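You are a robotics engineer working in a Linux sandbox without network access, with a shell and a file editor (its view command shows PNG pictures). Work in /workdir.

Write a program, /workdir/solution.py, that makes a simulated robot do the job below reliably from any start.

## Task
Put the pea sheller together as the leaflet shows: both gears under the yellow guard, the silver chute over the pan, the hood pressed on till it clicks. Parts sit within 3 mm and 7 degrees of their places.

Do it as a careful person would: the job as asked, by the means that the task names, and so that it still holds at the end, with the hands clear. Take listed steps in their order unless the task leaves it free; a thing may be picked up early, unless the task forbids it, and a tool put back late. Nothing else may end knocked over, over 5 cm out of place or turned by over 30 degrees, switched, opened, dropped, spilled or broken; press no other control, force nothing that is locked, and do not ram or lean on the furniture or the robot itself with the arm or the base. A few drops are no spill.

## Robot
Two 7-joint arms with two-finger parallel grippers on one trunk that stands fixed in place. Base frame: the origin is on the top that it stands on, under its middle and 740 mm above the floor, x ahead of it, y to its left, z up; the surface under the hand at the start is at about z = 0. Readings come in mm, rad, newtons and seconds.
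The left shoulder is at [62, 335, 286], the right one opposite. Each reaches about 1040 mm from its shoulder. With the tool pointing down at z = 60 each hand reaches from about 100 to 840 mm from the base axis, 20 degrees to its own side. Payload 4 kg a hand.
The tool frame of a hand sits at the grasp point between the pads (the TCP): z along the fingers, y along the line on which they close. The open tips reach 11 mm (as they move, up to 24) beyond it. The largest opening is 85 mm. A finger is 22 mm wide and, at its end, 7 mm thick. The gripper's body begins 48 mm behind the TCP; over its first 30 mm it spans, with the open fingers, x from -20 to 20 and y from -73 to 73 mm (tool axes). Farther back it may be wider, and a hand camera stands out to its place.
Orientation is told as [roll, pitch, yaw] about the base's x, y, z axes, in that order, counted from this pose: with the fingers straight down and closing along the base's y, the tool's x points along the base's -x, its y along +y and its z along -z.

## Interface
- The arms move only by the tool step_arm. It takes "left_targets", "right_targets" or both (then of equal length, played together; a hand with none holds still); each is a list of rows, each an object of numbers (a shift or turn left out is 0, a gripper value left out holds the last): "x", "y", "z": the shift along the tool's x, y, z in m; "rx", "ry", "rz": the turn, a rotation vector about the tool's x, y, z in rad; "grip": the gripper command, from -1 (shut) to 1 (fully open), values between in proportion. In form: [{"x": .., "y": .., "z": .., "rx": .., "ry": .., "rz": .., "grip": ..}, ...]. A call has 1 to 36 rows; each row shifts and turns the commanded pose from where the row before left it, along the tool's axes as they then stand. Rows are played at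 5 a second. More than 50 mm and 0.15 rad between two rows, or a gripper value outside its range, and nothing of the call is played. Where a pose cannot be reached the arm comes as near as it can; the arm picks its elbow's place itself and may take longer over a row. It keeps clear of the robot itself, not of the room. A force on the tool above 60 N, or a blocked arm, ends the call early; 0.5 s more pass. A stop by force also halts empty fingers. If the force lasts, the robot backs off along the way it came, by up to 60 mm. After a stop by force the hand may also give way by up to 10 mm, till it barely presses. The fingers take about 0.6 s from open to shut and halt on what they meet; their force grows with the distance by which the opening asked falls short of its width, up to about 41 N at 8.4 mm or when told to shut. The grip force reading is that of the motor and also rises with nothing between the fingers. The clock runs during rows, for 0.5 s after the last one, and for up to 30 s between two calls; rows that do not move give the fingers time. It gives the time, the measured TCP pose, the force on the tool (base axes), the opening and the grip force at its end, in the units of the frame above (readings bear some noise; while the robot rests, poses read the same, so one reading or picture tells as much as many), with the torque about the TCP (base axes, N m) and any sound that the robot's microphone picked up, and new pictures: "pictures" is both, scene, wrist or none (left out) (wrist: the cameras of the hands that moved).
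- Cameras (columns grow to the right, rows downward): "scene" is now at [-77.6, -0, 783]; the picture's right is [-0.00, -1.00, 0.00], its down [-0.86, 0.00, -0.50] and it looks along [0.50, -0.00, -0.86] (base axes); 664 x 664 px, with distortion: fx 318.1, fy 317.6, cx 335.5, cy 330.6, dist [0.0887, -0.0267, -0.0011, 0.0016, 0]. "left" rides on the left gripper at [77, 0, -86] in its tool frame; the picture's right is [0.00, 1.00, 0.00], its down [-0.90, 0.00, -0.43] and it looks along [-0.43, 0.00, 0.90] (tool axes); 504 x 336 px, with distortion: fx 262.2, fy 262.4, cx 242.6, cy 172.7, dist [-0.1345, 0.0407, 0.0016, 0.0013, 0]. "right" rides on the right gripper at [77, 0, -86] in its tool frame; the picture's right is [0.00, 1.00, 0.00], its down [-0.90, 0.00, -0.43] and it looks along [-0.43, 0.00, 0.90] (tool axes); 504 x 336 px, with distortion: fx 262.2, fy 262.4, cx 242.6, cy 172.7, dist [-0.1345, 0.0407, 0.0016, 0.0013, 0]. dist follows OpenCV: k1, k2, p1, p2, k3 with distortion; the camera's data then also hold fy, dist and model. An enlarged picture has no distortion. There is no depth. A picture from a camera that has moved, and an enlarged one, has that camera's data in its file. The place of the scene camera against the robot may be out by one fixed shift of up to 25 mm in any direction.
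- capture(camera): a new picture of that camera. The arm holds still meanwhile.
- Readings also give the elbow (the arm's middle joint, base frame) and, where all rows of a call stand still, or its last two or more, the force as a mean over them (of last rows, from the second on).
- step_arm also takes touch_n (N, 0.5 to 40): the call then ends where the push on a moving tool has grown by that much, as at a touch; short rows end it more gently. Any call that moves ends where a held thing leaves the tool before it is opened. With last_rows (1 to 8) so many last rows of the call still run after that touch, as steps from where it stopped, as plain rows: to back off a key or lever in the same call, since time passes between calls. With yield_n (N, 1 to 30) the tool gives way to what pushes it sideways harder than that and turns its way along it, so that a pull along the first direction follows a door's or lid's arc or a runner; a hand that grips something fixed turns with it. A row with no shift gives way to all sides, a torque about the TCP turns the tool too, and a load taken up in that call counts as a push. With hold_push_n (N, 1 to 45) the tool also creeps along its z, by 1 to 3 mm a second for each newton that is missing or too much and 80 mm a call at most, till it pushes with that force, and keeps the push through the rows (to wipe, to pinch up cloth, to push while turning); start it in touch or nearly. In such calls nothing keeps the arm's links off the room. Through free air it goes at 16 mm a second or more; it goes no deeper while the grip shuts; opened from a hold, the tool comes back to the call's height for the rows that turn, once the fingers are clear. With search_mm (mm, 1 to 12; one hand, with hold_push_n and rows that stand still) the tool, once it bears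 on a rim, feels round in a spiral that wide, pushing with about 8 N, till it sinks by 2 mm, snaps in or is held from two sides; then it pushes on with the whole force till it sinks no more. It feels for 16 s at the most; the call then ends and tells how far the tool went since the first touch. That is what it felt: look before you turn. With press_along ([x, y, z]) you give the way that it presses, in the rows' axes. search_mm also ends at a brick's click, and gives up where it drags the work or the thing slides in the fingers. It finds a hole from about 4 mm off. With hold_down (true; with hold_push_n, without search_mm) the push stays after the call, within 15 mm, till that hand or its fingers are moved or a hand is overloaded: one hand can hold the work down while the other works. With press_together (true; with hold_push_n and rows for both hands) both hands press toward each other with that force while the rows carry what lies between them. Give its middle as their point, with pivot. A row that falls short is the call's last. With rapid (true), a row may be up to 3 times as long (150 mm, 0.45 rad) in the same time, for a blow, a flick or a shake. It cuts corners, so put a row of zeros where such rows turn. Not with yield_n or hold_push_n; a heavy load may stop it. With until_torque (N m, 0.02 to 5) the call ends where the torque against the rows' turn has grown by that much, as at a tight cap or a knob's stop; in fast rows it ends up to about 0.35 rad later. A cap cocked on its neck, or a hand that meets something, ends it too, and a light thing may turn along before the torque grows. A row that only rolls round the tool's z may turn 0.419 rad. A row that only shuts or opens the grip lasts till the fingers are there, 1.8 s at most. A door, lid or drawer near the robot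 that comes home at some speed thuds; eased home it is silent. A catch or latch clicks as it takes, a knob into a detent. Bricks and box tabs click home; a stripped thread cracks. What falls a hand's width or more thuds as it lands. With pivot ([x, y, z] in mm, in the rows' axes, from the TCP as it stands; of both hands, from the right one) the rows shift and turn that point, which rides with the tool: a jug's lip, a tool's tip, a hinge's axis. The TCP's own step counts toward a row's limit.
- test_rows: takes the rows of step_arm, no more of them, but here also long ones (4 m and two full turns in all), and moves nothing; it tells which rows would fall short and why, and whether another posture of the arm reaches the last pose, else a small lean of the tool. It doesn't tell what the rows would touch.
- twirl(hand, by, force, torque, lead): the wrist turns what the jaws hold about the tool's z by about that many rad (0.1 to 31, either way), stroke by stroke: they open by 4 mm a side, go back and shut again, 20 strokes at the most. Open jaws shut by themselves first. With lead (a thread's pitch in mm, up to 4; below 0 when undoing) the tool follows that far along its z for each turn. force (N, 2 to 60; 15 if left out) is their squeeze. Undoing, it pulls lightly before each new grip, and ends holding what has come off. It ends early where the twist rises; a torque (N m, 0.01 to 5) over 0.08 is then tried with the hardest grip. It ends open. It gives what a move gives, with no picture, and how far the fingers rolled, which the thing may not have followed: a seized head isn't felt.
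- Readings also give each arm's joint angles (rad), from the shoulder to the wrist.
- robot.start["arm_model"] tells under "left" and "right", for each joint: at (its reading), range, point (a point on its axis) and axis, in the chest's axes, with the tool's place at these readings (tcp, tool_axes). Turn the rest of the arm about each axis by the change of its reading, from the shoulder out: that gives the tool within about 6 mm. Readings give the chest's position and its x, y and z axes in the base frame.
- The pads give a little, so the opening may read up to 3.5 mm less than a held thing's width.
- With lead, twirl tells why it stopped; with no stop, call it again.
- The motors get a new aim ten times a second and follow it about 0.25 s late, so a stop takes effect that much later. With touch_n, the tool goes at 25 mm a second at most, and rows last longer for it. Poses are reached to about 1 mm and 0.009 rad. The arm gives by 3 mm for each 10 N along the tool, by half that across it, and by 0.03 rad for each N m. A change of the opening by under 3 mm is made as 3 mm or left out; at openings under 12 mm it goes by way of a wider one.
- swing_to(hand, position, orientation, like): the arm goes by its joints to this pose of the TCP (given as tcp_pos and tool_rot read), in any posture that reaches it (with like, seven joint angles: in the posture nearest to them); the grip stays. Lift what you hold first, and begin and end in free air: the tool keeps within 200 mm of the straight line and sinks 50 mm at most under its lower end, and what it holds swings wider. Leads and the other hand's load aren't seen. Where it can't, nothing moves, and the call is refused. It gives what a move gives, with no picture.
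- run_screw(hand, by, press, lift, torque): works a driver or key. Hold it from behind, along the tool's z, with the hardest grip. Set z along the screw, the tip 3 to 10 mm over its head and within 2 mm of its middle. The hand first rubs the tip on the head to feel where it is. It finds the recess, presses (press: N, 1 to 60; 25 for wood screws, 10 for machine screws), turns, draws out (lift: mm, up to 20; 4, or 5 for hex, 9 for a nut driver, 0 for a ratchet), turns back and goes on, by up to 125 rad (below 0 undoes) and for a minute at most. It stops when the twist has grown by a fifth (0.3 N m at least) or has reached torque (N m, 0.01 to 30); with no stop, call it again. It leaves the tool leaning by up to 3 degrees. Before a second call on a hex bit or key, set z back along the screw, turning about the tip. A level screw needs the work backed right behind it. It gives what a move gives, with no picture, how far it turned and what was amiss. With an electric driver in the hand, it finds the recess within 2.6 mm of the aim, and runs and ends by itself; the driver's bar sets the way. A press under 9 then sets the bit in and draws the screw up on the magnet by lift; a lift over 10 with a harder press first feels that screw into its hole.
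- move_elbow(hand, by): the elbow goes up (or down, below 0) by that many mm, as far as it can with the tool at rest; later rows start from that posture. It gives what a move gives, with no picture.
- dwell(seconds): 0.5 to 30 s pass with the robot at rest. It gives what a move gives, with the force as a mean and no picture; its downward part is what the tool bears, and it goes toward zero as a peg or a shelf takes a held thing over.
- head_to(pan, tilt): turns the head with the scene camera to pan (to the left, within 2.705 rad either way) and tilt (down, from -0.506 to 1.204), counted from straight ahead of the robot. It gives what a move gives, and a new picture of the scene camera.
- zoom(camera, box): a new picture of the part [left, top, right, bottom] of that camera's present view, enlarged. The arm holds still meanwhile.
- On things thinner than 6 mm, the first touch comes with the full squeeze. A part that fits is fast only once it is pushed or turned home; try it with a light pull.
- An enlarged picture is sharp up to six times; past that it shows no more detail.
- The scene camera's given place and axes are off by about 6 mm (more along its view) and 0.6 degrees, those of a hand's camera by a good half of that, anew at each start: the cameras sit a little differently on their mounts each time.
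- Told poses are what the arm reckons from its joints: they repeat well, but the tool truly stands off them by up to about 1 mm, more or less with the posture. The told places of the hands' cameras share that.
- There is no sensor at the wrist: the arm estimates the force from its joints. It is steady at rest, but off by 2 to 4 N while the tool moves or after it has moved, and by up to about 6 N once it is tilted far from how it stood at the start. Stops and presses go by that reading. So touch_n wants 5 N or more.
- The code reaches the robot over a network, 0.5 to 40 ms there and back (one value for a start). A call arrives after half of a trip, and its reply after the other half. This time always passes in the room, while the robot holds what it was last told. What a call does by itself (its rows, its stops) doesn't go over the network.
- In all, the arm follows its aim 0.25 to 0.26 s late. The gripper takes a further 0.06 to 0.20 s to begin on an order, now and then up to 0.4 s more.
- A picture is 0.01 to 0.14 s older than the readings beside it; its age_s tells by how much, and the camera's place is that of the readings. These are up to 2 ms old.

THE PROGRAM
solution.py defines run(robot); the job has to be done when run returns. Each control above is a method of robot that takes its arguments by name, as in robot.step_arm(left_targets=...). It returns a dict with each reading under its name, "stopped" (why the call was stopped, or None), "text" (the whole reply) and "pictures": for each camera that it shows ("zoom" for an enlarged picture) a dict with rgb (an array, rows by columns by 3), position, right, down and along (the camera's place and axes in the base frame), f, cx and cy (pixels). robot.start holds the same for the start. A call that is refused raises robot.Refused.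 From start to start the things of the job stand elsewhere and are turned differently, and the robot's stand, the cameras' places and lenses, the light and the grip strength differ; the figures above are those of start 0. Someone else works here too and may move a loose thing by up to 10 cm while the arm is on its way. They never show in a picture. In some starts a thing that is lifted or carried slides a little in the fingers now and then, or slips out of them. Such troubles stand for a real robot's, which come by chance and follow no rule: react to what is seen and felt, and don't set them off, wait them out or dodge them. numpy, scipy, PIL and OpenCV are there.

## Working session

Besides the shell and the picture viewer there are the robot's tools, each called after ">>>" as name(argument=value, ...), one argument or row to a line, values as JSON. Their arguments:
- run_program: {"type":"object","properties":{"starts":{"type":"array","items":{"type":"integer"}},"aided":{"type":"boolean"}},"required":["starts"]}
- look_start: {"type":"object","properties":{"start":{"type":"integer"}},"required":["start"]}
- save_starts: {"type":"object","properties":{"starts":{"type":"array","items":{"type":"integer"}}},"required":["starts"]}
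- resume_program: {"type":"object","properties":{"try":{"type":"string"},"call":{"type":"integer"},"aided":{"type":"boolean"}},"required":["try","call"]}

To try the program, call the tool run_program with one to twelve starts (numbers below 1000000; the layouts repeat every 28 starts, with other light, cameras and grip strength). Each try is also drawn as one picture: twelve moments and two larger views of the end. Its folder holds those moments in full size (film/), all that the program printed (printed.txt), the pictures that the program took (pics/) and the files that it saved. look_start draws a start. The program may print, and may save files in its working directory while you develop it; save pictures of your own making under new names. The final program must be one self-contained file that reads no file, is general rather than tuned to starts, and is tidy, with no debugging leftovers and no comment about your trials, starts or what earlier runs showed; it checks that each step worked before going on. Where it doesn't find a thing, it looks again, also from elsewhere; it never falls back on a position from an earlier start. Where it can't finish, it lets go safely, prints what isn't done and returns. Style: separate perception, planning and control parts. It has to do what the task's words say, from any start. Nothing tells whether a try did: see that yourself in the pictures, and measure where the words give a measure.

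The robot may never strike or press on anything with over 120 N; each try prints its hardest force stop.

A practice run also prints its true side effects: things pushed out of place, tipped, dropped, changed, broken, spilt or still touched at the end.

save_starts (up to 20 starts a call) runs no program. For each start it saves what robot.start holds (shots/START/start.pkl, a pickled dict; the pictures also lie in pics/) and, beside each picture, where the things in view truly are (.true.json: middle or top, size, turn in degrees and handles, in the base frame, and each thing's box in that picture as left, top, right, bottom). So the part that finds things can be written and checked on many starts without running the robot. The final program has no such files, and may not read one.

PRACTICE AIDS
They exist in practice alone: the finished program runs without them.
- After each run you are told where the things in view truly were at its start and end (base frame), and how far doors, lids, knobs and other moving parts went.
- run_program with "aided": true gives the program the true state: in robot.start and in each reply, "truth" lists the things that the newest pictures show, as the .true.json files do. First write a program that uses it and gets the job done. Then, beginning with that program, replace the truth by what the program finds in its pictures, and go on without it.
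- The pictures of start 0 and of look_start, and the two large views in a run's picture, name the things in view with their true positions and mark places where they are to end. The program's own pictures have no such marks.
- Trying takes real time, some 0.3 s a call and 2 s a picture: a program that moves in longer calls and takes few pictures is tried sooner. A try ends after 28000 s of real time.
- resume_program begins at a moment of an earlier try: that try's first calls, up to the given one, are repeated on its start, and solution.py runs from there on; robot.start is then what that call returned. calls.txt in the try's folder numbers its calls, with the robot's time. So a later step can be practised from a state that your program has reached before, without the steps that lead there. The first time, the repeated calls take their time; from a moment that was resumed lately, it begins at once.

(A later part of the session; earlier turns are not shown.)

```bash
cd /workdir; cat src/40_planning.py
```

```text
# =============================================================================================
# Planning: the arms' geometry, grasps and routes
# =============================================================================================

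HANDS = ('left', 'right')
TOOL_DOWN = np.diag([-1., 1., -1.])
LIMB_RADIUS = 48.0


@functools.cache
def draw_limb(length):
    angles = np.arange(8) * np.pi / 4
    return Shape([Prism(2, np.c_[np.cos(angles), np.sin(angles)] * (LIMB_RADIUS + 3), -40, length + 40)], 40)


class Chain:
    """The joints of one arm, from the robot's own model of it."""

    def __init__(self, model, chest):
        self.zero, self.limits = np.array(model['at']), np.array(model['range'])
        self.points, self.axes = apply(chest, model['point']), unit(np.array(model['axis']) @ chest[:3, :3].T)
        self.tool = chest @ pose(model['tcp'], Rotation.from_matrix(np.transpose(model['tool_axes'])).as_matrix())
        self.cross = np.array([np.cross(np.eye(3), axis) for axis in self.axes])
        self.shoulder = np.r_[self.points[0, :2], self.points[1, 2]]
        self.side = np.sign(self.shoulder[1])
        self.wrist = apply(inverse(self.tool), self.points[5])
        self.span = np.linalg.norm(np.diff(self.points[[1, 3, 5]], axis=0), axis=1).sum()

    def forward(self, joints):
        """The tool's pose, and a point and the direction of each joint's axis."""
        angles = (joints - self.zero)[:, None, None]
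        links = np.tile(np.eye(4), (7, 1, 1))
        links[:, :3, :3] += np.sin(angles) * self.cross + (1 - np.cos(angles)) * self.cross @ self.cross
        links[:, :3, 3] = self.points - np.einsum('nij,nj->ni', links[:, :3, :3], self.points)
        for k in range(1, 7):
            links[k] = links[k - 1] @ links[k]
        points = np.einsum('nij,nj->ni', links[:, :3, :3], self.points) + links[:, :3, 3]
        return links[6] @ self.tool, points, np.einsum('nij,nj->ni', links[:, :3, :3], self.axes)

    def follow(self, joints, goal):
        """The joints after a short move to a pose, made with the least motion as the robot makes it;
        None if the pose is out of reach that way."""
        for _ in range(25):
            tool, points, axes = self.forward(joints)
            error = np.r_[(goal[:3, 3] - tool[:3, 3]) / 1000, cv2.Rodrigues(goal[:3, :3] @ tool[:3, :3].T)[0][:, 0]]
            if np.abs(error).max() < 5e-4:
                return joints
            jacobian = np.vstack([np.cross(axes, tool[:3, 3] - points).T / 1000, axes.T])
            for _ in range(2):
                step = jacobian.T @ np.linalg.solve(jacobian @ jacobian.T + 2e-5 * np.eye(6), error)
                stopped = np.where(step > 0, joints >= self.limits[:, 1], joints <= self.limits[:, 0])
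                if not stopped.any():
                    break
                jacobian[:, stopped] = 0
            joints = np.clip(joints + step * min(1, .12 / np.abs(step).max()), *self.limits.T)
        return None

    def bearing(self, point):
        """The angle from straight ahead at which a point lies from the shoulder, toward the other arm."""
        return -self.side * np.arctan2(*(point - self.shoulder)[1::-1])

    def facing(self, point):
        """A plain posture, elbow up, toward a point."""
        return np.array([self.bearing(point), .6, 0, 1.5, 0, 1, 0])

    def roll_after(self, joints, spin, goal):
        """About where the last joint stands once the hand has gone to a goal, spinning so far about the upright."""
        swing = self.bearing(apply(goal, self.wrist)) - self.bearing(self.skeleton(joints)[3])
        return joints[6] - swing - self.side * spin

    def slack(self, joints):
        """How far the joint that is nearest to its end still is from it."""
        return np.min(np.abs(joints[:, None] - self.limits))

    def skeleton(self, joints):
        """Foot, shoulder, elbow, wrist and the back of the hand."""
        tool, points, _ = self.forward(joints)
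        return np.array([self.shoulder * (1, 1, 0), self.shoulder, points[3], points[5], apply(tool, -180 * Z)])

    def bodies(self, joints, width, blur):
        """The whole arm with its hand."""
        bones = self.skeleton(joints)
        limbs = [Body(draw_limb(round(np.linalg.norm(b - a), -1)), pose(a, rotation_between(Z, unit(b - a))), blur)
                 for a, b in zip(bones, bones[1:])]
        return limbs + [Body(draw_hand(round(width)), self.forward(joints)[0], blur)]


@dataclass(eq=False)
class Thing(Body):
    kind: Kind = None


def thing_at(kind, at):
    return Thing(kind.shape, at, kind=kind)


class Bench:
    """What is known of the table and of the things on it."""

    def __init__(self, spots):
        self.frame = None
        self.loose, self.seated = [], []
        self.ground = [spot[:2] for spot in spots]

    def bodies(self, but=None):
        return [body for body in (self.frame, *self.loose, *self.seated) if body not in (None, but)]

    def add(self, kind, at):
        thing = thing_at(kind, at)
        self.loose.append(thing)
        self.ground.append(thing.centre[:2])

    def missing(self, kind):
        return kind.count - sum(thing.kind is kind for thing in self.loose + self.seated)

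    def on_board(self, points):
        local, board = apply(inverse(self.frame.pose), points), FRAME.shape
        return np.all((local[..., :2] > board.lo[:2]) & (local[..., :2] < board.hi[:2]), axis=-1)


def depth_within(corners, points):
    """How far the points lie inside the convex outline of these corners on the table."""
    sides = ConvexHull(corners).equations
    return -np.max(points[:, :2] @ sides[:, :2].T + sides[:, 2], axis=1)


@dataclass(eq=False)
class Grasp:
    pinch: Pinch
    closing: np.ndarray     # the tool's pose in the part's axes as the jaws begin to close
    held: np.ndarray        # the same once the part has turned square with the pads
    cost: float


@dataclass(eq=False)
class Load:
    kind: Kind
    grip: np.ndarray        # the part's pose in the tool's axes
    width: float


@dataclass(eq=False)
class Transfer:
    """How to bring a thing to its seat or, where that can't be done at once, to a better place on the table."""
    arm: object
    thing: Thing
    grasp: Grasp
    opening: float
    path: list              # from where the hand is to where it looks at the thing
    target: np.ndarray
    final: bool


def grasps_of(kind, down):
    """All grasps of a part that lies with that side down."""
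    floor = np.max(kind.shape.verts @ down)
    for pinch in kind.pinches:
        if abs(pinch.axis @ down) > .2:
            continue
        point = np.array(pinch.point, float)
        sink = unit(down - pinch.axis * (pinch.axis @ down))
        depth = min(pinch.depth, floor - point @ down - 3.2)
        for side, tilt, skew in itertools.product(SIDES, np.radians(np.arange(-66, 67, 11)), pinch.skews):
            across = side * pinch.axis
            ahead = np.cross(across, sink)
            along = sink * np.cos(tilt) + ahead * np.sin(tilt)
            tips = point + sink * (depth - 11 * abs(np.sin(tilt))) + ahead * 7 * np.sin(tilt)
            held = pose(tips - along * tip_reach(pinch.width), np.c_[np.cross(across, along), across, along])
            cost = pinch.cost + 1.2 * abs(tilt) + 3 * abs(skew)
            yield Grasp(pinch, turned_about(held, point, down * skew), held, cost)


def lean_of(tool):
    return np.arccos(np.clip(-tool[2, 2], -1, 1))


def spin_between(a, b):
    """The turn about the upright that takes one pose nearest to the other."""
    change = b[:3, :3] @ a[:3, :3].T
    return np.arctan2(change[1, 0] - change[0, 1], change[0, 0] + change[1, 1])


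def backed(tool, distance):
    return tool @ pose(-distance * Z)


def between(start, goal, longest, widest=.145):
    """Poses along the straight way to the goal, no more than so far and so wide apart."""
    rotvec = rotvec_of(inverse(start) @ goal)
    count = int(max(1, np.ceil(gap_between(start, goal) / longest), np.ceil(np.linalg.norm(rotvec) / widest)))
    return [pose(start[:3, 3] + (goal - start)[:3, 3] * share, start[:3, :3] @ turn(rotvec * share))
            for share in np.arange(1, count + 1) / count]


def crossing(corners, start, goal, spin):
    """Waypoints along a line through the corners, on which the tool spins about the upright as it tilts."""
    tilt = rotvec_of(start[:3, :3].T @ turn(-Z * spin) @ goal[:3, :3])
    lengths = np.cumsum(np.r_[0, np.linalg.norm(np.diff(corners, axis=0), axis=1) + 1])
    knots = lengths / lengths[-1]
    count = max(1, int(np.ceil((abs(spin) + np.linalg.norm(tilt)) / .8)))
    return [pose([np.interp(share, knots, column) for column in np.transpose(corners)],
                 turn(Z * spin * share) @ start[:3, :3] @ turn(tilt * share))
            for share in np.unique(np.round(np.r_[knots, np.arange(count) / count], 3))]


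@functools.cache
def feelers(shape, most):
    """Points that stand for a shape in tests for collisions."""
    return np.vstack([shape.verts, thinned(shape.points, most), thinned(shape.skin, most)])


def hand_points(width, load, most):
    points = feelers(draw_hand(round(width)), most)
    return np.vstack([points, apply(load.grip, feelers(load.kind.shape, most))]) if load else points


LOOK_BACK = 90.0        # how far short of a grasp the hand stops to look
HOVER = 14.0            # how far above the mouth of its seat a part is looked at


class Planner:
    """Finds grasps and routes that keep clear of all that is known. 'confirm' asks the robot about a path."""

    def __init__(self, arms, bench, confirm):
        self.arms, self.bench, self.confirm = arms, bench, confirm
        self.air = [point[:2] for arm in arms for joints in (arm.joints, arm.ready)
                    for point in arm.chain.skeleton(joints)]

    def obstacles(self, arm, but=None, parked=True):
        """All that an arm has to keep clear of, with the other arm parked or where it now is."""
        other, = (other for other in self.arms if other is not arm)
        return self.bench.bodies(but) + (other.parked if parked else other.bodies()) + [Body(HEAD_POST, np.eye(4))]

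    @staticmethod
    def hand_clearance(tool, width, obstacles, load=None, most=1500):
        points = apply(tool, hand_points(width, load, most))
        lo, hi = points.min(0), points.max(0)
        return min([lo[2], 20.0] + [body.clearance(points) for body in obstacles if body.near(lo - 20, hi + 20)])

    def limbs_clear(self, arm, joints, obstacles):
        bones = arm.chain.skeleton(joints)[1:]
        balls = np.vstack([np.linspace(a, b, 8) for a, b in zip(bones, bones[1:])])[2:]
        lo, hi = balls.min(0) - 80, balls.max(0) + 80
        return (lo[2] > -15 and depth_within(self.air + self.bench.ground, bones).min() > -70
                and all(body.clearance(balls, LIMB_RADIUS) > 8 for body in obstacles if body.near(lo, hi)))

    def can_hold(self, arm, tool, obstacles):
        """Whether the arm, elbow up, has room to hold its hand at a pose."""
        joints = arm.chain.follow(arm.chain.facing(tool[:3, 3]), tool)
        return joints is not None and self.limbs_clear(arm, joints, obstacles)

    def trace(self, arm, joints, waypoints, obstacles, width=None, load=None, margin=0.0):
        """The joints after a path, or None if it is out of reach or blocked. Without a width the hand isn't tested."""
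        for start, goal in zip(waypoints, waypoints[1:]):
            for tool in between(start, goal, 30, .15):
                slack, joints = arm.chain.slack(joints), arm.chain.follow(joints, tool)
                if joints is None or arm.chain.slack(joints) < .03 < slack or not self.limbs_clear(arm, joints, obstacles):
                    return None
                if width is not None and self.hand_clearance(tool, width, obstacles + [arm.foot], load, 150) < margin:
                    return None
        return joints

    def routes(self, arm, joints, start, goal, obstacles, width, load=None):
        """Ways through free air, each with the joints at its end: up, across and down, the lowest first."""
        if gap_between(start, goal) < 45 and angle_between(start, goal) < .5:
            end = self.trace(arm, joints, [start, goal], obstacles, width, None, 1)
            if end is not None:
                yield [goal], end
        hang = max(-np.min(hand_points(width, load, 150) @ tool[2, :3]) for tool in (start, goal))
        spin = spin_between(start, goal)
        spins = sorted((spin, spin - np.copysign(2 * np.pi, spin)),
                       key=lambda turning: abs(arm.chain.roll_after(joints, turning, goal)) // 2.8 + abs(turning) / 7)
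        for turning, detour, height in itertools.product(spins, (False, True), (105, 172, 290)):
            if abs(arm.chain.roll_after(joints, turning, goal)) > 3.9:
                continue
            up, over = (shifted(tool, Z * max(0, height + hang - tool[2, 3])) for tool in (start, goal))
            hub = np.r_[350, .3 * arm.chain.shoulder[1], max(up[2, 3], over[2, 3])]
            across = crossing([up[:3, 3]] + [hub] * detour + [over[:3, 3]], start, goal, turning)
            end = self.trace(arm, joints, [start, up], obstacles)
            if end is not None:
                end = self.trace(arm, end, across, obstacles, width, load, 15)
            if end is not None:
                end = self.trace(arm, end, [over, goal], obstacles, width, load, 2)
            if end is not None and np.all(np.abs(end[::2]) < arm.chain.limits[::2, 1] - .15):
                yield across + [goal], end

    def route(self, arm, goal):
        """A way from where the hand is to a pose, or None."""
        obstacles = self.obstacles(arm, parked=False)
        for path, _ in self.routes(arm, arm.joints, arm.tool, goal, obstacles, arm.width, arm.load):
            if self.confirm(arm, path):
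                return path
        return None

    @staticmethod
    def strain(arm, tool):
        """A cost for a pose that rises toward the ends of the arm's reach."""
        reach = np.linalg.norm(apply(tool, arm.chain.wrist) - arm.chain.shoulder)
        if not 258 < reach < arm.chain.span - 8:
            return np.inf
        return reach / 1500 + max(0, 310 - reach) / 100 + max(0, reach - arm.chain.span + 50) / 40

    def opening_for(self, arm, thing, grasp):
        """How wide to open for a grasp, or None if there is no room for it."""
        obstacles = self.obstacles(arm, thing)
        tool, width = thing.pose @ grasp.closing, grasp.pinch.width
        if not self.can_hold(arm, tool, obstacles):
            return None
        obstacles.append(arm.foot)
        askew = angle_between(grasp.closing, grasp.held)
        if self.hand_clearance(tool, width, obstacles) < 1.5:
            return None
        if askew > .05:
            squared = apply(tool @ inverse(grasp.held), feelers(thing.shape, 150))
            if min(body.clearance(squared) for body in obstacles) < 2:
                return None
        for spare, margin in ((22, 2.5), (14, 2.5), (8, 1.5)):
            opening = min(85, width + spare + 40 * askew)
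            ways = (tool, backed(tool, 25), backed(tool, 55), shifted(tool, 30 * Z), shifted(tool, 70 * Z))
            if (self.hand_clearance(tool, opening, [thing]) > 1.5
                    and all(self.hand_clearance(at, opening, obstacles) > margin for at in ways)):
                return opening
        return None

    def picks(self, things):
        """All grasps of these things that are within reach, with their costs."""
        for thing in things:
            down, thing.pose = thing.kind.down_of(thing.pose)
            for grasp, arm in itertools.product(grasps_of(thing.kind, down), self.arms):
                tool = thing.pose @ grasp.closing
                cost = grasp.cost + self.strain(arm, tool) + .08 * abs(spin_between(arm.tool, tool))
                if cost < np.inf:
                    at_hand = gap_between(arm.tool, backed(tool, LOOK_BACK)) < 30
                    yield cost - .4 * at_hand, arm, thing, grasp

    def seat_poses(self, step, frame):
        return [frame @ pose(step.seat) @ way for way in step.turns]

    def can_seat(self, arm, step, target, held, width):
        """Whether the hand has room to set a part at its seat and to let go of it."""
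        tool = shifted(target @ held, Z * step.drop)
        obstacles = [self.bench.frame, *self.bench.seated]
        return (lean_of(tool) < step.lean and self.strain(arm, tool) < np.inf
                and all(self.hand_clearance(shifted(tool, Z * up), width + spare, obstacles) > .8
                        for up, spare in ((0, 0), (0, 8), (12, 8), (30, 8))))

    def carry(self, arm, thing, grasp, opening, target, hover, final):
        """A transfer by this grasp, if the arm can make all of it."""
        tool, load = thing.pose @ grasp.closing, Load(thing.kind, inverse(grasp.held), grasp.pinch.width)
        look, lifted, end = backed(tool, LOOK_BACK), shifted(tool, 25 * Z), target @ grasp.held
        above, others = shifted(end, Z * hover), self.obstacles(arm, thing)
        if not self.can_hold(arm, end, others):
            return None
        for path, joints in itertools.islice(self.routes(arm, arm.joints, arm.tool, look, others + [thing], opening), 2):
            joints = self.trace(arm, joints, [look, tool, lifted], others)
            if joints is None:
                continue
            for onward, last in itertools.islice(self.routes(arm, joints, lifted, above, others, load.width, load), 2):
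                if (self.trace(arm, last, [above, end], others) is not None
                        and self.confirm(arm, path + [tool] + onward + [end])):
                    return Transfer(arm, thing, grasp, opening, path, target, final)
        return None

    def direct(self, step, picks):
        """A transfer straight into the frame."""
        options = []
        for (cost, arm, thing, grasp), target in itertools.product(picks, self.seat_poses(step, self.bench.frame.pose)):
            tool = target @ grasp.held
            if lean_of(tool) < step.lean:
                cost += lean_of(tool) + self.strain(arm, tool) + .08 * abs(spin_between(thing.pose @ grasp.held, tool))
                options.append((cost, arm, thing, grasp, target))
        for _, arm, thing, grasp, target in sorted(options, key=lambda option: option[0]):
            if self.can_seat(arm, step, target, grasp.held, grasp.pinch.width):
                opening = self.opening_for(arm, thing, grasp)
                hover = step.mouth + HOVER - step.seat[2]
                transfer = opening and self.carry(arm, thing, grasp, opening, target, hover, True)
                if transfer:
                    return transfer
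        return None

    def spots(self, arm, load, down, near, but=None):
        """Free places on the table where the hand can lay its load that side down, and take it again from above."""
        kind, held = load.kind, inverse(load.grip)
        if self.hand_clearance(kind.resting(down, 0, 0, 0) @ held, load.width, []) < 2:
            return
        grid = np.stack(np.meshgrid(np.arange(140, 720, 35), np.arange(-490, 500, 35)), axis=-1).reshape(-1, 2)
        reach = np.min([np.linalg.norm(grid - other.chain.shoulder[:2], axis=1) for other in self.arms], axis=0)
        inside = depth_within(self.bench.ground, grid) > .6 * kind.shape.radius
        grid = grid[inside & (reach > 290) & (reach < 650)]
        obstacles = self.obstacles(arm, but) + [arm.foot]
        easiest = sorted(grasps_of(kind, down), key=lambda grasp: grasp.cost)[:2]
        for x, y in grid[np.argsort(np.linalg.norm(grid - near[:2, 3], axis=1))]:
            if min(body.clearance(np.array([(x, y, 10.)]), 18) for body in obstacles) < 20:
                continue
            poses = [kind.resting(down, x, y, yaw) for yaw in np.arange(12) * np.pi / 6]
            for at in sorted(poses, key=lambda at: angle_between(at @ held, near)):
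                points = apply(at, feelers(kind.shape, 150))
                if (self.strain(arm, at @ held) < .6 and min(body.clearance(points) for body in obstacles) > 18
                        and self.hand_clearance(shifted(at @ held, 12 * Z), load.width + 20, obstacles, most=150) > 10
                        and self.hand_clearance(at @ held, load.width + 20, obstacles, most=150) > 1.5
                        and any(self.hand_clearance(shifted(at @ grasp.held, 5 * Z), 85, obstacles, most=150) > 8
                                for grasp in easiest)):
                    yield at

    def indirect(self, picks):
        """A transfer to a place on the table from which the part is easier to take, turned upright if it isn't."""
        options = []
        for cost, arm, thing, grasp in picks:
            kind, now = thing.kind, thing.kind.down_of(thing.pose)[0]
            for down, twin in itertools.product(kind.downs, kind.twins):
                tool = kind.resting(down, 0, 0, 0) @ twin @ grasp.held
                gain = kind.readiness(down) - kind.readiness(now)
                if abs(tool[2, 1]) < .2 and lean_of(tool) < 1.2 and (gain > .3 or down is now):
                    options.append((cost + lean_of(tool) - 6 * gain, arm, thing, grasp, down, twin))
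        for _, arm, thing, grasp, down, twin in sorted(options, key=lambda option: option[0]):
            opening = self.opening_for(arm, thing, grasp)
            if opening:
                load = Load(thing.kind, inverse(twin @ grasp.held), grasp.pinch.width)
                for spot in itertools.islice(self.spots(arm, load, down, thing.pose @ grasp.closing, thing), 0, 12, 4):
                    transfer = self.carry(arm, thing, grasp, opening, spot @ twin, 25, False)
                    if transfer:
                        return transfer
        return None

    def transfer(self, step, things):
        picks = list(self.picks(things))
        return self.direct(step, picks) or self.indirect(picks)

    def lookouts(self, arm, target, distance, bearings):
        """Poses from which the hand's camera looks at a point, turned by these angles from its shoulder's line."""
        toward = target - arm.chain.shoulder
        for bearing, tilt in bearings:
            tool = pose(rotation=turn(Z * (np.arctan2(toward[1], toward[0]) + bearing * arm.chain.side)) @ TOOL_DOWN @ turn(Y * tilt))
            yield shifted(tool, target - apply(tool @ arm.mount, distance * Z))
```

```bash
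cd /workdir; cat src/50_control.py
```

```text
# =============================================================================================
# Control: the arms and the cameras
# =============================================================================================

def tool_pose(position, angles):
    return pose(position, Rotation.from_euler('xyz', angles).as_matrix() @ TOOL_DOWN)


def camera_pose(picture):
    axes = np.c_[picture['right'], picture['down'], picture['along']]
    return pose(picture['position'], Rotation.from_matrix(axes).as_matrix())


class Arm:
    """One arm: what was last read of it, and what it holds."""

    def __init__(self, name, start):
        self.name = name
        self.chain = Chain(start['arm_model'][name], pose(start['chest position'], np.transpose(start['chest axes'])))
        self.ready = np.array([.1, .1, 0, 1.1, 0, 1.65, 1.57])
        self.home = self.chain.forward(self.ready)[0]
        self.parked = self.chain.bodies(self.ready, 85, 8)
        self.foot = self.parked[0]
        self.load = None
        self.read(start)
        self.mount = inverse(self.tool) @ camera_pose(start['pictures'][name])

    def read(self, reply):
        self.tool = tool_pose(reply[f'{self.name}_tcp_pos'], reply[f'{self.name}_tool_rot'])
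        self.joints = np.array(reply[f'{self.name}_joint angles'], float)
        self.width = float(np.clip(reply[f'{self.name}_gripper_width'], 0, 85))
        self.force = np.array(reply[f'{self.name}_force'], float)
        self._bodies = None

    def bodies(self):
        self._bodies = self._bodies or self.chain.bodies(self.joints, self.width, 8)
        return self._bodies

    def hand(self):
        return Body(draw_hand(round(self.load.width if self.load else self.width)), self.tool, .8)

    def held(self):
        return Body(self.load.kind.shape, self.tool @ self.load.grip, 1)


class Rig:
    """The robot's controls, in poses instead of rows."""

    def __init__(self, robot):
        self.robot = robot
        self.arms = [Arm(name, robot.start) for name in HANDS]
        self.heard = ''

    def call(self, control, **arguments):
        reply = getattr(self.robot, control)(**arguments)
        for arm in self.arms:
            if f'{arm.name}_tcp_pos' in reply:
                arm.read(reply)
        self.heard += str(reply.get('sound') or '')
        return reply

    @staticmethod
    def rows(start, poses):
        steps = [inverse(a) @ b for a, b in zip([start] + poses, poses)]
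        return [dict(zip(('x', 'y', 'z', 'rx', 'ry', 'rz'), map(float, np.r_[step[:3, 3] / 1000, rotvec_of(step)])))
                for step in steps]

    def reaches(self, arm, waypoints):
        """Whether the robot says that the arm can follow a path."""
        try:
            reply = self.robot.test_rows(**{f'{arm.name}_targets': self.rows(arm.tool, waypoints[:36])})
        except self.robot.Refused:
            return False
        return 'fall short' not in reply['text']

    def play(self, arm, poses, **options):
        """Go through the poses, one a row; whether that ended unhindered."""
        rows = self.rows(arm.tool, poses)
        for first in range(0, len(rows), 36):
            reply = self.call('step_arm', **{f'{arm.name}_targets': rows[first:first + 36]}, **options)
            if reply['stopped']:
                return False
        return True

    def travel(self, arm, waypoints, stride=48):
        """Go along straight lines through free air, halting at corners; whether the hand got there."""
        poses, ends = [], [arm.tool] + waypoints
        for index, (start, goal) in enumerate(zip(ends, waypoints)):
            if gap_between(start, goal) > .02 or angle_between(start, goal) > .001:
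                poses += between(start, goal, stride)
                onward = ends[min(index + 2, len(waypoints))] - goal
                if gap_between(start, goal) > 8 and unit((goal - start)[:3, 3]) @ unit(onward[:3, 3]) < .8:
                    poses.append(goal)
        return (self.play(arm, poses or waypoints[-1:])
                and gap_between(arm.tool, waypoints[-1]) < 6 and angle_between(arm.tool, waypoints[-1]) < .05)

    def settle(self, arm):
        """With the hand at home, bring the joints back to their usual posture."""
        angles = Rotation.from_matrix(arm.home[:3, :3] @ TOOL_DOWN.T).as_euler('xyz')
        with contextlib.suppress(self.robot.Refused):
            self.call('swing_to', hand=arm.name, position=arm.home[:3, 3].tolist(), orientation=angles.tolist(),
                      like=arm.ready.tolist())

    def feel(self, arm, goal, stride, touch):
        """Go slowly to a pose, and stop if the push on the tool grows by 'touch' newtons."""
        return self.play(arm, between(arm.tool, goal, stride), touch_n=touch)

    def set_jaws(self, arm, width):
        self.call('step_arm', **{f'{arm.name}_targets': [{'grip': float(np.clip(width / 42.5 - 1, -1, 1))}]})

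    def press(self, arm, newtons, seconds):
        """Push along the tool with that force."""
        self.call('step_arm', **{f'{arm.name}_targets': [{'z': 0.0}] * round(5 * seconds)}, hold_push_n=newtons)


class Cameras:
    """Takes enlarged pictures, with each camera's pose corrected by what has been learnt of its error."""

    def __init__(self, rig, bench):
        self.rig, self.bench = rig, bench
        self.lenses = rig.robot.start['pictures']
        self.errors = {name: np.eye(4) for name in self.lenses}

    def frame_of(self, name, camera, points):
        """The box in a camera's plain picture that holds these points."""
        lens = self.lenses[name]
        local = apply(inverse(camera @ self.errors[name]), points)
        flat = np.clip(local[:, :2] / np.maximum(local[:, 2:], 1), -1.1, 1.1)
        squared = np.sum(flat ** 2, axis=1, keepdims=True)
        first, second = lens.get('dist', (0, 0))[:2]
        pixels = flat * (1 + first * squared + second * squared ** 2) * lens['f'] + (lens['cx'], lens['cy'])
        size = np.array(lens['rgb'].shape[1::-1])
        lo, hi = np.clip(pixels.min(0), 0, size), np.clip(pixels.max(0), 0, size)
        extent = size * np.clip(np.max((hi - lo) / size), .22, 1)
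        corner = np.clip((lo + hi - extent) / 2, 0, size - extent)
        return corner, extent

    def take(self, name, corner, extent, hiders):
        size = np.tile(self.lenses[name]['rgb'].shape[1::-1], 2)
        frame = np.clip(np.r_[corner, corner + extent], 0, size)
        picture = self.rig.call('zoom', camera=name, box=[int(side) for side in frame])['pictures']['zoom']
        return View(picture['rgb'], picture['f'], (picture['cx'], picture['cy']),
                    camera_pose(picture) @ self.errors[name], hiders)

    def tiled(self, name, corner, extent, hiders):
        return stitched([self.take(name, corner + extent / 2 * np.array(tile) - 4, extent / 2 + 8, hiders)
                         for tile in itertools.product((0, 1), repeat=2)])

    def robot_bodies(self, but=None):
        return [Body(HEAD_POST, np.eye(4), 4)] + [body for arm in self.rig.arms if arm is not but for body in arm.bodies()]

    def overview(self):
        """The whole table, as the scene camera sees it."""
        corners = np.array([(x, y, 0) for x in (-40, 1090) for y in (-560, 520)])
        return self.tiled('scene', *self.frame_of('scene', camera_pose(self.lenses['scene']), corners), self.robot_bodies())

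    def all_round(self, arm):
        """All that a hand's camera sees."""
        size = np.array(self.lenses[arm.name]['rgb'].shape[1::-1])
        return self.tiled(arm.name, np.zeros(2), size, self.robot_bodies(arm) + [arm.foot, arm.hand()])

    def close_up(self, arm, points, margin, but=None):
        """The space round these points, as a hand's camera sees it."""
        around = (np.asarray(points)[:, None] + margin * np.vstack([np.eye(3), -np.eye(3)])).reshape(-1, 3)
        hiders = [arm.hand(), Body(HEAD_POST, np.eye(4), 2), arm.foot, *self.bench.bodies(but)]
        return self.take(arm.name, *self.frame_of(arm.name, arm.tool @ arm.mount, around), hiders)
```

```bash
cd /workdir; cat src/60_job.py; cat dev/debug.py dev/build.sh dev/lib.py
```

```text
# =============================================================================================
# The job
# =============================================================================================

class Setback(Exception):
    """Something went wrong that another attempt may mend."""


class Stuck(Exception):
    """The job can't go on."""


class Job:
    def __init__(self, robot):
        self.rig = Rig(robot)
        self.arms = self.rig.arms
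        self.bench = Bench([arm.chain.shoulder for arm in self.arms])
        self.cameras = Cameras(self.rig, self.bench)
        self.planner = Planner(self.arms, self.bench, self.rig.reaches)
        self.rejected = []

    # ---- moving about ----

    def follow(self, arm, path, stride=48):
        arrived = self.rig.travel(arm, path, stride)
        self.check_load(arm)
        if not arrived:
            raise Setback(f'the {arm.name} hand fell short of where it was sent')

    def go(self, arm, goal):
        path = self.planner.route(arm, goal)
        if path is None:
            raise Setback(f'the {arm.name} hand has no clear way')
        self.follow(arm, path)

    def check_load(self, arm):
        if arm.load and arm.width < arm.load.width - 4.2:
            name, arm.load = arm.load.kind.name, None
            raise Setback(f'the {name} slipped out of the fingers')

    def park(self, arm):
        if gap_between(arm.tool, arm.home) > 10:
            self.go(arm, arm.home)
            if np.abs(arm.joints - arm.ready).max() > .6:
                self.rig.settle(arm)

    def clear_way_for(self, arm):
        for other in self.arms:
            if other is not arm:
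                self.park(other)

    # ---- finding things ----

    def in_reach(self, points):
        reach = np.min([np.linalg.norm(points[:, :2] - arm.chain.shoulder[:2], axis=1) for arm in self.arms], axis=0)
        return (reach < 1080) & (points[:, 0] > -80)

    def overview(self):
        for arm in self.arms:
            self.park(arm)
        return self.cameras.overview()

    def find_frame(self):
        view = self.overview()
        found = discover(view, FRAME, 1, self.in_reach, FRAME.downs)
        if not found:
            raise Stuck('the frame is not in sight')
        self.bench.frame = Body(FRAME.shape, planar(*found[0][:2, 3], yaw_of(found[0])))
        self.bench.ground.append(found[0][:2, 3])
        self.find_leaflet(view)

    def find_leaflet(self, view):
        self.bench.loose = [thing for thing in self.bench.loose if thing.kind is not LEAFLET]
        at = discover_leaflet(view, self.in_reach)
        if at is not None:
            self.bench.loose.append(Thing(LEAFLET.shape, planar(*at[:2, 3], yaw_of(at)), 6, LEAFLET))

    def calibrate(self, arm, first):
        """Look at the frame from all sides, to learn where it is and how the hand's camera sits on its mount."""
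        frame, views = self.bench.frame, []
        for bearing in ((.5, 0), (1.6, .3), (2.7, -.2), (3.8, .1)):
            lookout = next(self.planner.lookouts(arm, apply(frame.pose, 75 * Z), 290, [bearing]))
            path = self.planner.route(arm, lookout)
            if path is None:
                continue
            self.follow(arm, path)
            views.append(self.cameras.close_up(arm, [apply(frame.pose, 70 * Z)], 135, but=frame))
            if first and len(views) == 1:
                seen = locate_near(views[0], FRAME, frame.pose, 50)
                if seen.score < SURE:
                    raise Setback("the hand's camera doesn't find the frame")
                frame.pose = planar(*seen.pose[:2, 3], yaw_of(seen.pose))
        spread = (6, 6, .3, .002, .002, .03) if first else (.5, .5, .3, .002, .002, .003)
        at, error, score = calibrate(views, frame.pose, spread) if len(views) > 1 else (None, None, 0)
        if score < SURE:
            raise Setback(f"the {arm.name} hand's camera could not be checked against the frame")
        self.cameras.errors[arm.name] = self.cameras.errors[arm.name] @ error
        if first:
            frame.pose = at
        self.park(arm)

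    def correct_overview(self, view):
        """Correct the scene camera's pose by where it shows the frame."""
        frame = self.bench.frame.pose
        view.hiders += self.bench.seated
        seen = locate_near(view, FRAME, frame, 50)
        if seen.score > SURE - .15:
            error = inverse(view.camera) @ frame @ inverse(seen.pose) @ view.camera
            self.cameras.errors['scene'] = self.cameras.errors['scene'] @ error
            view.camera = view.camera @ error
        view.hiders.append(Body(FRAME.shape, frame, 2))

    def take_stock(self, view, kinds):
        """Check the known things against a view, and look in it for those that are missing."""
        view.hiders += [thing for thing in self.bench.loose if thing.kind is LEAFLET]
        for kind in kinds:
            for thing in [thing for thing in self.bench.loose if thing.kind is kind]:
                seen = refine(view, kind.shape, thing.pose, lying_spread(kind), 3)
                if seen.shown > .6 and seen.score < SURE - .08:
                    self.bench.loose.remove(thing)
                else:
                    view.hiders.append(Body(kind.shape, thing.pose, 4))
            self.look_for(view, kind, [down for down in kind.downs if kind.readiness(down) > .99])

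    def look_for(self, view, kind, downs, floor=0.0):
        def allowed(points):
            fresh = [np.linalg.norm(points[:, :2] - spot[:2], axis=1) > 25 for other, spot in self.rejected if other is kind]
            return np.all(fresh + [self.in_reach(points), self.bench.on_board(points) == (floor > 0)], axis=0)
        if self.bench.missing(kind) > 0:
            for at in discover(view, kind, self.bench.missing(kind), allowed, downs, floor):
                self.bench.add(kind, at)

    def survey(self):
        view = self.overview()
        self.correct_overview(view)
        self.find_leaflet(view)
        self.take_stock(view, (REST, *PARTS))
        return view

    def known(self, kind):
        return [thing for thing in self.bench.loose if thing.kind is kind]

    def search(self, kind):
        """Find a part in any attitude: from above, then with the hands' cameras, hidden places first."""
        view = self.survey()
        grid = np.stack(np.meshgrid(np.arange(0, 1060, 30.), np.arange(-600, 500, 30.), 20.), axis=-1).reshape(-1, 3)
        grid = grid[self.in_reach(grid) & (depth_within(self.bench.ground, grid) > -110)]
        grid = grid[[min(body.clearance(point[None]) for body in view.hiders) > 0 for point in grid]]
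        need = np.where(view.shows(grid), .1, 1)
        for _ in range(10):
            for floor in (0, BOARD_TOP):
                if not self.known(kind):
                    self.look_for(view, kind, kind.downs, floor)
            if self.known(kind):
                return
            arm, path, seen = self.best_lookout(grid, need)
            self.follow(arm, path)
            need[seen] *= .15
            view = self.cameras.all_round(arm)
            view.hiders += [self.bench.frame, *self.bench.seated]
            self.take_stock(view, (REST, *PARTS))
        raise Stuck(f'no {kind.name} is to be found')

    def best_lookout(self, grid, need):
        options, bodies = [], self.bench.bodies() + [Body(HEAD_POST, np.eye(4))] + [arm.foot for arm in self.arms]
        for arm, target in itertools.product(self.arms, thinned(grid[need > .5 * need.max()], 12)):
            for tool in self.planner.lookouts(arm, target, 330, [(.4, 0), (1.6, 0), (3.1, 0), (3.1, .6)]):
                local = apply(inverse(tool @ arm.mount), grid)
                seen = np.all(np.abs(local[:, :2]) < local[:, 2:] * (.75, .45), axis=1) & (local[:, 2] < 520)
                if self.planner.strain(arm, tool) < np.inf and seen.any():
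                    seen[seen] = in_sight(grid[seen], apply(tool, arm.mount[:3, 3]), bodies)
                    options.append((need[seen].sum(), arm, tool, seen))
        for _, arm, tool, seen in sorted(options, key=lambda option: -option[0]):
            self.clear_way_for(arm)
            path = self.planner.route(arm, tool)
            if path:
                return arm, path, seen
        raise Stuck('there is nowhere left to look from')

    # ---- handling parts ----

    def look_closely(self, arm, thing):
        view = self.cameras.close_up(arm, apply(thing.pose, thing.shape.verts), 24, but=thing)
        seen = locate_near(view, thing.kind, thing.pose, 20)
        if seen.score < SURE + .08:
            floor = BOARD_TOP * self.bench.on_board(thing.centre)
            other = locate_lying(view, thing.kind, thing.centre, 24, thing.kind.downs, floor)
            seen = max(seen, other, key=lambda sighting: sighting.score)
        if seen.score < SURE:
            self.bench.loose.remove(thing)
            raise Setback(f'the {thing.kind.name} is not where it was seen')
        thing.pose = seen.pose

    def approach(self, step):
        """Bring a hand before a part and find it exactly; how to go on from there."""
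        things = self.known(step.kind)
        for _ in range(4):
            transfer = self.planner.transfer(step, things)
            if transfer is None:
                raise Setback(f'there is no way to take the {step.kind.name}')
            arm, things = transfer.arm, [transfer.thing]
            self.clear_way_for(arm)
            if abs(arm.width - transfer.opening) > 3:
                self.rig.set_jaws(arm, transfer.opening)
            self.follow(arm, transfer.path)
            self.look_closely(arm, transfer.thing)
            transfer = self.planner.transfer(step, things)
            if transfer and transfer.arm is arm and len(transfer.path) == 1:
                return transfer
        raise Setback(f'the {step.kind.name} could not be come at')

    def pick(self, transfer):
        arm, thing, grasp = transfer.arm, transfer.thing, transfer.grasp
        tool, width = thing.pose @ grasp.closing, grasp.pinch.width
        if abs(arm.width - transfer.opening) > 3:
            self.rig.set_jaws(arm, transfer.opening)
        self.follow(arm, [backed(tool, LOOK_BACK - 15), backed(tool, 32)], 30)
        if not self.rig.feel(arm, tool, 5, 8):
            self.rig.travel(arm, [backed(tool, LOOK_BACK)], 15)
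            raise Setback(f'the fingers touched something at the {thing.kind.name}')
        self.rig.set_jaws(arm, width - thing.kind.squeeze)
        if not width - 4 < arm.width < width + 2.5:
            self.rig.set_jaws(arm, transfer.opening)
            self.rig.travel(arm, [backed(tool, LOOK_BACK)], 15)
            raise Setback(f'the fingers did not close on the {thing.kind.name}')
        self.bench.loose.remove(thing)
        arm.load = Load(thing.kind, inverse(grasp.held), width)
        self.follow(arm, [shifted(arm.tool, 25 * Z)], 10)

    def check_grip(self, arm, also=()):
        """See how the part sits in the fingers; the view in which that was seen."""
        load = arm.load
        view = self.cameras.close_up(arm, np.vstack([apply(arm.held().pose, load.kind.shape.verts), *also]), 14)
        seen = locate_held(view, load.kind, arm.tool, load.grip)
        if seen.score < SURE - .1:
            raise Setback(f'the {load.kind.name} is not seen in the fingers')
        load.grip = inverse(arm.tool) @ seen.pose
        view.hiders.append(arm.held())
        return view

    def release(self, arm, spare, rise):
        """Open by that much and go straight up; the thing that was let go."""
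        thing = thing_at(arm.load.kind, arm.held().pose)
        self.rig.set_jaws(arm, arm.load.width + spare)
        arm.load = None
        self.rig.travel(arm, [shifted(arm.tool, 15 * Z), shifted(arm.tool, rise * Z)], 20)
        return thing

    def lay_down(self, arm, spot):
        self.go(arm, shifted(spot @ inverse(arm.load.grip), 25 * Z))
        try:
            self.check_grip(arm)
        except Setback:
            pass
        tool = spot @ inverse(arm.load.grip)
        if angle_between(tool, arm.tool) < .5 and self.planner.hand_clearance(tool, arm.load.width, []) > 1:
            self.follow(arm, [shifted(tool, 15 * Z)], 20)
        lowest = min(apply(arm.held().pose, arm.load.kind.shape.verts)[:, 2])
        self.rig.feel(arm, shifted(arm.tool, -Z * (lowest + 1)), 3, 7)
        self.check_load(arm)
        thing = self.release(arm, 20, 60)
        self.bench.add(thing.kind, spot)

    def put_back(self, arm):
        """Lay down what the hand holds, wherever there is room."""
        load = arm.load
        down, at = load.kind.down_of(arm.held().pose)
        load.grip = inverse(arm.tool) @ at
        for spot in itertools.islice(self.planner.spots(arm, load, down, arm.tool), 0, 60, 3):
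            if self.planner.route(arm, shifted(spot @ inverse(load.grip), 25 * Z)):
                return self.lay_down(arm, spot)
        raise Stuck(f'there is no room to lay the {load.kind.name} down')

    def line_up(self, arm, step):
        """Hold the part over its seat, seeing both in one picture; the tool's pose when the part is seated."""
        hover = Z * (step.mouth + HOVER - step.seat[2])
        for _ in range(4):
            seat = apply(self.bench.frame.pose, step.seat)
            view = self.check_grip(arm, [seat + 45 * way for way in (X, -X, Y, -Y)])
            view.hiders.remove(self.bench.frame)
            seen = refine(view, FRAME.shape, self.bench.frame.pose, (.7, .7, .4, .002, .002, .003), 1.6)
            frame = seen.pose if seen.score > SURE - .15 else self.bench.frame.pose
            held = inverse(arm.load.grip)
            target = min(self.planner.seat_poses(step, frame), key=lambda at: angle_between(at @ held, arm.tool))
            if step.kind in (CRANK, PLAIN):
                roll = rotvec_of((target @ held)[:3, :3] @ arm.tool[:3, :3].T) @ target[:3, 0]
                target = target @ pose(rotation=turn(-X * roll))
            tool = target @ held
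            if not self.planner.can_seat(arm, step, target, held, arm.load.width):
                raise Setback(f'the {step.kind.name} sits badly in the fingers')
            if gap_between(shifted(tool, hover), arm.tool) < 5 and angle_between(tool, arm.tool) < .07:
                return tool
            self.go(arm, shifted(tool, hover))
        raise Setback(f"the {step.kind.name} won't keep still in the fingers")

    def insert(self, arm, step, target):
        depth = step.mouth - step.seat[2]
        self.go(arm, shifted(target @ inverse(arm.load.grip), Z * (depth + HOVER)))
        for offset in ((0, 0), (0, 0), (1.2, 0), (-1.2, 0), (0, 1.2), (0, -1.2)):
            tool = shifted(self.line_up(arm, step), self.bench.frame.pose[:3, :2] @ offset)
            for _ in range(3):
                self.follow(arm, [shifted(tool, Z * (depth + 4))], 8)
                if np.linalg.norm((arm.tool - tool)[:2, 3]) < .35:
                    break
            self.rig.feel(arm, shifted(tool, Z * (step.drop or -1)), 3.5, 12)
            self.check_load(arm)
            short = arm.tool[2, 3] - tool[2, 3] - step.drop
            if short < (9 if step.kind is HOOD else 2):
                self.bench.seated.append(self.release(arm, 8, max(depth + 35, 60)))
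                return
            self.follow(arm, [shifted(arm.tool, Z * (depth + HOVER - short - step.drop))], 10)
        raise Setback(f"the {step.kind.name} doesn't go down into its seat")

    def press_down(self, arm, point, newtons):
        """Press on a point of the assembly with the shut fingertips."""
        self.rig.set_jaws(arm, 0)
        tools = [pose(point + Z * tip_reach(0), self.bench.frame.pose[:3, :3] @ turn(Z * yaw) @ TOOL_DOWN)
                 for yaw in (np.pi / 2, -np.pi / 2)]
        tool = min(tools, key=lambda at: abs(spin_between(arm.tool, at)))
        self.go(arm, shifted(tool, 25 * Z))
        self.rig.feel(arm, shifted(tool, -Z), 3, 6)
        self.rig.press(arm, newtons, 3)
        self.follow(arm, [shifted(tool, 45 * Z)], 15)
        self.rig.set_jaws(arm, 50)

    def offset_from_seat(self, arm, step):
        """How far the part that was just set is from its seat, by a picture; None if it isn't seen there."""
        thing = self.bench.seated[-1]
        thing.pose = min(self.planner.seat_poses(step, self.bench.frame.pose), key=lambda at: angle_between(at, thing.pose))
        if step.kind is CRANK:
            thing.pose = self.bench.frame.pose @ pose(step.seat)
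        view = self.cameras.close_up(arm, apply(thing.pose, thing.shape.verts), 16, but=thing)
        seen = locate_seated(view, step.kind, thing.pose)
        return apply(seen.pose, thing.shape.middle) - apply(thing.pose, thing.shape.middle) if seen.score > .3 else None

    def secure(self, arm, step):
        if step.kind is HOOD:
            self.rig.heard = ''
            for newtons in (25, 45):
                if 'click' not in self.rig.heard:
                    self.press_down(arm, apply(self.bench.frame.pose, np.add(step.seat, (0, 0, 30.7))), newtons)
        offset = self.offset_from_seat(arm, step)
        print(f'{step.kind.name}: set', None if offset is None else offset.round(1))

    def fit(self, step):
        """Do one of the leaflet's steps."""
        for _ in range(10):
            try:
                if not self.known(step.kind):
                    self.search(step.kind)
                transfer = self.approach(step)
                self.pick(transfer)
                if transfer.final:
                    self.insert(transfer.arm, step, transfer.target)
                    return self.secure(transfer.arm, step)
                self.lay_down(transfer.arm, transfer.target)
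            except Setback as setback:
                print(f'Setback: {setback}.')
                self.recover()
        raise Stuck(f'the {step.kind.name} could not be set')

    def recover(self):
        for arm in self.arms:
            if arm.load:
                self.put_back(arm)
        self.survey()

    def prepare(self):
        self.find_frame()
        for arm in self.arms:
            self.calibrate(arm, arm is self.arms[0])
        self.survey()


def run(robot):
    job = Job(robot)
    try:
        job.prepare()
        for step in STEPS:
            job.fit(step)
    except (Stuck, Setback) as trouble:
        print(f'Not finished: {trouble}.')
    for arm in job.arms:
        job.park(arm)


# ======================= development wrapper (not part of the final program) =======================
import pickle, time, os, traceback, builtins
np.set_printoptions(precision=2, suppress=True, linewidth=220)
_KINDS = {k.name: k for k in PARTS + (REST, LEAFLET, FRAME)}
class _P(pickle.Pickler):
    def persistent_id(self, o):
        if isinstance(o, Kind): return ('kind', o.name)
        if isinstance(o, Shape):
            for k in _KINDS.values():
                if k.shape is o: return ('shape', k.name)
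            if o is HEAD_POST: return ('post', 0)
            return _MADE.get(id(o))
class _U(pickle.Unpickler):
    def find_class(self, m, n): return globals()[n] if n in ('View', 'Body', 'Thing', 'Sighting', 'Load') else super().find_class(m, n)
    def persistent_load(self, p):
        return {'kind': lambda n: _KINDS[n], 'shape': lambda n: _KINDS[n].shape, 'post': lambda n: HEAD_POST, 'hand': draw_hand, 'limb': draw_limb}[p[0]](p[1])
_MADE = {}
def _track(tag, f):
    def g(n):
        s = f(n); _MADE[id(s)] = (tag, n); return s
    return g
draw_hand, draw_limb = _track('hand', draw_hand), _track('limb', draw_limb)
def _plain(o):
    if isinstance(o, View): return ('View', o.rgb, o.f, o.middle, o.camera, [_plain(h) for h in o.hiders], o.light)
    if isinstance(o, Body): return ('Body', o.shape, o.pose, o.blur, getattr(o, 'kind', None))
    if isinstance(o, Sighting): return ('Sighting', o.pose, o.score, o.shown)
    if isinstance(o, (list, tuple)): return ('List', [_plain(x) for x in o])
    return None if callable(o) else o
def _back(o):
    if not isinstance(o, tuple): return o
    if o[0] == 'View': return View(*o[1:5], [_back(h) for h in o[5]], o[6])
    if o[0] == 'Body': return Thing(*o[1:])
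    if o[0] == 'Sighting': return Sighting(*o[1:])
    return [_back(x) for x in o[1]]
def _load(path):
    with open(path, 'rb') as f:
        while True:
            try: yield _back(_U(f).load())
            except (EOFError, pickle.UnpicklingError): return
class _Spy:
    def __init__(s, robot):
        s.r, s.start, s.Refused, s.n, s.t, s.truth = robot, robot.start, robot.Refused, 0, 0, []
        s.log, s.cases, s.calls = open('log.txt', 'w'), open('cases.pkl', 'wb'), open('calls.pkl', 'wb')
        pickle.dump(robot.start, open('start.pkl', 'wb'))
    def say(s, *a): builtins.print(f'{s.t:6.1f} #{s.n:<3d}', *a, file=s.log, flush=True)
    def case(s, *a): _P(s.cases).dump(_plain(a)); s.cases.flush()
    def __getattr__(s, name):
        def call(**kw):
            try: r = getattr(s.r, name)(**kw)
            except s.Refused as e:
                s.n += 1; s.say('   REFUSED', name, str(e)[:200]); raise
            s.n += 1; s.t = r.get('t', s.t)
            if name not in ('zoom', 'test_rows'): s.truth = []
            if r.get('pictures') and 'truth' in r: s.truth = s.truth + [t for t in r['truth'] if t['centre'] not in [u['centre'] for u in s.truth]]
            pickle.dump((s.n, name, kw, {k: v for k, v in r.items() if k != 'pictures'}), s.calls); s.calls.flush()
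            if name == 'test_rows' and 'fall short' in r['text']: s.say('   test:', r['text'][:150])
            if r.get('stopped'): s.say('   STOP', r['stopped'], [(k, r[k]) for k in r if k.endswith('_force') and 'grip' not in k and k[:4] in str(kw)[:8]])
            extra = {k: v for k, v in r.items() if not k.startswith(('left', 'right', 'chest', 'head', 'every row')) and 'of its own' not in k and k not in ('t', 'text', 'stopped', 'truth', 'pictures')}
            if extra: s.say('   EXTRA', str(extra)[:260])
            return r
        return call
    def near(s, kind, at):
        name = 'roller hood' if kind is HOOD else kind.name; c = apply(at, kind.shape.centre)
        T = [t for t in s.truth if t['name'] == name]
        if not T: return ''
        t = min(T, key=lambda t: np.linalg.norm(t['centre'] - c))
        return f"err {c - t['centre']} yaw {(np.degrees(yaw_of(at)) - t['yaw'] + 90) % 180 - 90:.1f} tilt {np.degrees(np.arccos(np.clip(at[2, 2], -1, 1))):.1f}/{t['tilt']}"
_run = run
def run(robot):
    spy = _Spy(robot); G = globals(); depth = [0]
    G['print'] = lambda *a: (spy.say('PRINT', *a), builtins.print(f'{spy.t:.0f}', *a))
    def see(name, show):
        f = G[name]
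        def g(*a):
            depth[0] += 1
            try: r = f(*a)
            finally: depth[0] -= 1
            if not depth[0] and show(a, r) is not None: spy.case(name, spy.n, a, r, {'t': spy.truth}); spy.say('  ', name, show(a, r))
            return r
        G[name] = g
    std = lambda a, r: f'{a[1].name} {r.score:.2f} shown {r.shown:.2f} at {apply(r.pose, a[1].shape.centre)} {spy.near(a[1], r.pose)}'
    see('locate_near', lambda a, r: std(a, r) + f' moved {gap_between(a[2], r.pose):.1f}')
    see('locate_lying', std); see('locate_seated', std)
    see('locate_held', lambda a, r: std(a, r) + f' slid {a[2][:3, :3].T @ (r.pose - a[2] @ a[3])[:3, 3]} {np.degrees(rotvec_of(inverse(a[2]) @ r.pose @ inverse(a[3])))}')
    see('refine', lambda a, r: f'frame {r.score:.2f} {(r.pose - a[2])[:3, 3]} {np.degrees(rotvec_of(inverse(a[2]) @ r.pose))}' if a[1] is FRAME.shape else None)
    see('calibrate', lambda a, r: f'{len(a[0])} views {r[2]:.2f} frame {r[0][:3, 3]} {np.degrees(rotvec_of(r[0]))} cam {r[1][:3, 3]} {np.degrees(rotvec_of(r[1]))}')
    see('discover_leaflet', lambda a, r: 'None' if r is None else f'{r[:3, 3]} {yaw_of(r):.2f} {spy.near(LEAFLET, r)}')
    d = G['discover']
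    def discover(*a):
        depth[0] += 1
        try: r = d(*a)
        finally: depth[0] -= 1
        spy.say('   discover', a[1].name, f'{len(r)}/{a[2]}', *[f'{apply(x, a[1].shape.centre).round()} {spy.near(a[1], x)};' for x in r]); return r
    G['discover'] = discover
    def note(cls, name, before=None, after=None):
        f = getattr(cls, name, None)
        def g(self, *a, **k):
            if before: spy.say(name, before(self, *a, **k))
            r = f(self, *a, **k)
            if after: spy.say('  ', name, after(self, r, *a, **k))
            return r
        if f: setattr(cls, name, g)
    def checkpoint(j, step):
        i = STEPS.index(step); b = j.bench
        with open(f'state{i}.pkl', 'wb') as f: _P(f).dump(_plain((spy.n, b.frame, b.loose, b.seated, np.array(b.ground), j.cameras.errors)))
        return f'==== {i} {step.kind.name}'
    note(Job, 'fit', checkpoint)
    note(Job, 'pick', lambda j, t: f'{t.arm.name} {t.thing.kind.name} final={t.final} pinch {t.thing.kind.pinches.index(t.grasp.pinch)} lean {np.degrees(lean_of(t.thing.pose @ t.grasp.closing)):.0f} skew {angle_between(t.grasp.held, t.grasp.closing):.1f} open {t.opening:.0f}',
         lambda j, r, t: f'width {t.arm.width:.1f}/{t.grasp.pinch.width} q {t.arm.joints}')
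    note(Rig, 'feel', None, lambda j, r, arm, goal, *a: f'{r} off {(arm.tool - goal)[:3, 3]} F {arm.force}')
    note(Rig, 'press', None, lambda j, r, arm, *a: f'{a} at {arm.tool[:3, 3]} F {arm.force}')
    note(Rig, 'settle', lambda j, arm: f'{arm.name} {arm.joints}', lambda j, r, arm: f'{arm.joints}')
    def travelled(j, r, arm, w, *a):
        return f'{arm.name} {r} to {w[-1][:3, 3]} off {(arm.tool - w[-1])[:3, 3]} {np.degrees(angle_between(arm.tool, w[-1])):.1f} w {arm.width:.1f}'
    note(Rig, 'travel', None, travelled)
    for n in ('survey', 'search', 'lay_down', 'put_back', 'line_up', 'press_down', 'recover', 'release'): note(Job, n, lambda *a, **k: '')
    note(Cameras, 'overview', None, lambda j, r: spy.case('overview', spy.n, [r], None, {'t': spy.truth}))
    note(Cameras, 'all_round', None, lambda j, r, arm: spy.case('all_round', spy.n, [r], None, {'t': spy.truth}))
    if RESUME:
        folder, index = RESUME; now = robot.start; spy.start = pickle.load(open(f'/workdir/runs/{folder}/start.pkl', 'rb'))
        def prepare(j):
            spy.n, frame, j.bench.loose, j.bench.seated, ground, j.cameras.errors = next(_load(f'/workdir/runs/{folder}/state{index}.pkl'))
            j.bench.frame, j.bench.ground = Body(frame.shape, frame.pose), list(ground)
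            j.rig.call('step_arm', left_targets=[{'x': 0.}])
        Job.prepare = prepare; fit = Job.fit
        Job.fit = lambda j, step: fit(j, step) if STEPS.index(step) >= index else None
    if LAST is not None:
        fit2 = Job.fit; Job.fit = lambda j, step: fit2(j, step) if STEPS.index(step) <= LAST else None
    try: _run(spy)
    except Exception:
        spy.say(traceback.format_exc()); builtins.print(traceback.format_exc()[-400:])
    spy.say('END cpu', round(time.process_time()))
# build.sh [debug [RESUME [LAST]]]
cd /workdir; cat src/*.py > solution.py
if [ -n "$1" ]; then printf "\nRESUME = ${2:-None}\nLAST = ${3:-None}\n" >> solution.py; cat dev/debug.py >> solution.py; fi
python -c "import ast;ast.parse(open('/workdir/solution.py').read())" && wc -l solution.py
import sys,glob,pickle,json,time; sys.path.insert(0,'/workdir/dev')
import os
src=''.join(open(f).read() for f in sorted(glob.glob('/workdir/src/*.py')))
open('/tmp/all_src.py','w').write(src)
exec(compile(src,'/tmp/all_src.py','exec'))
from show import grid
np.set_printoptions(precision=2,suppress=True,linewidth=200)
```

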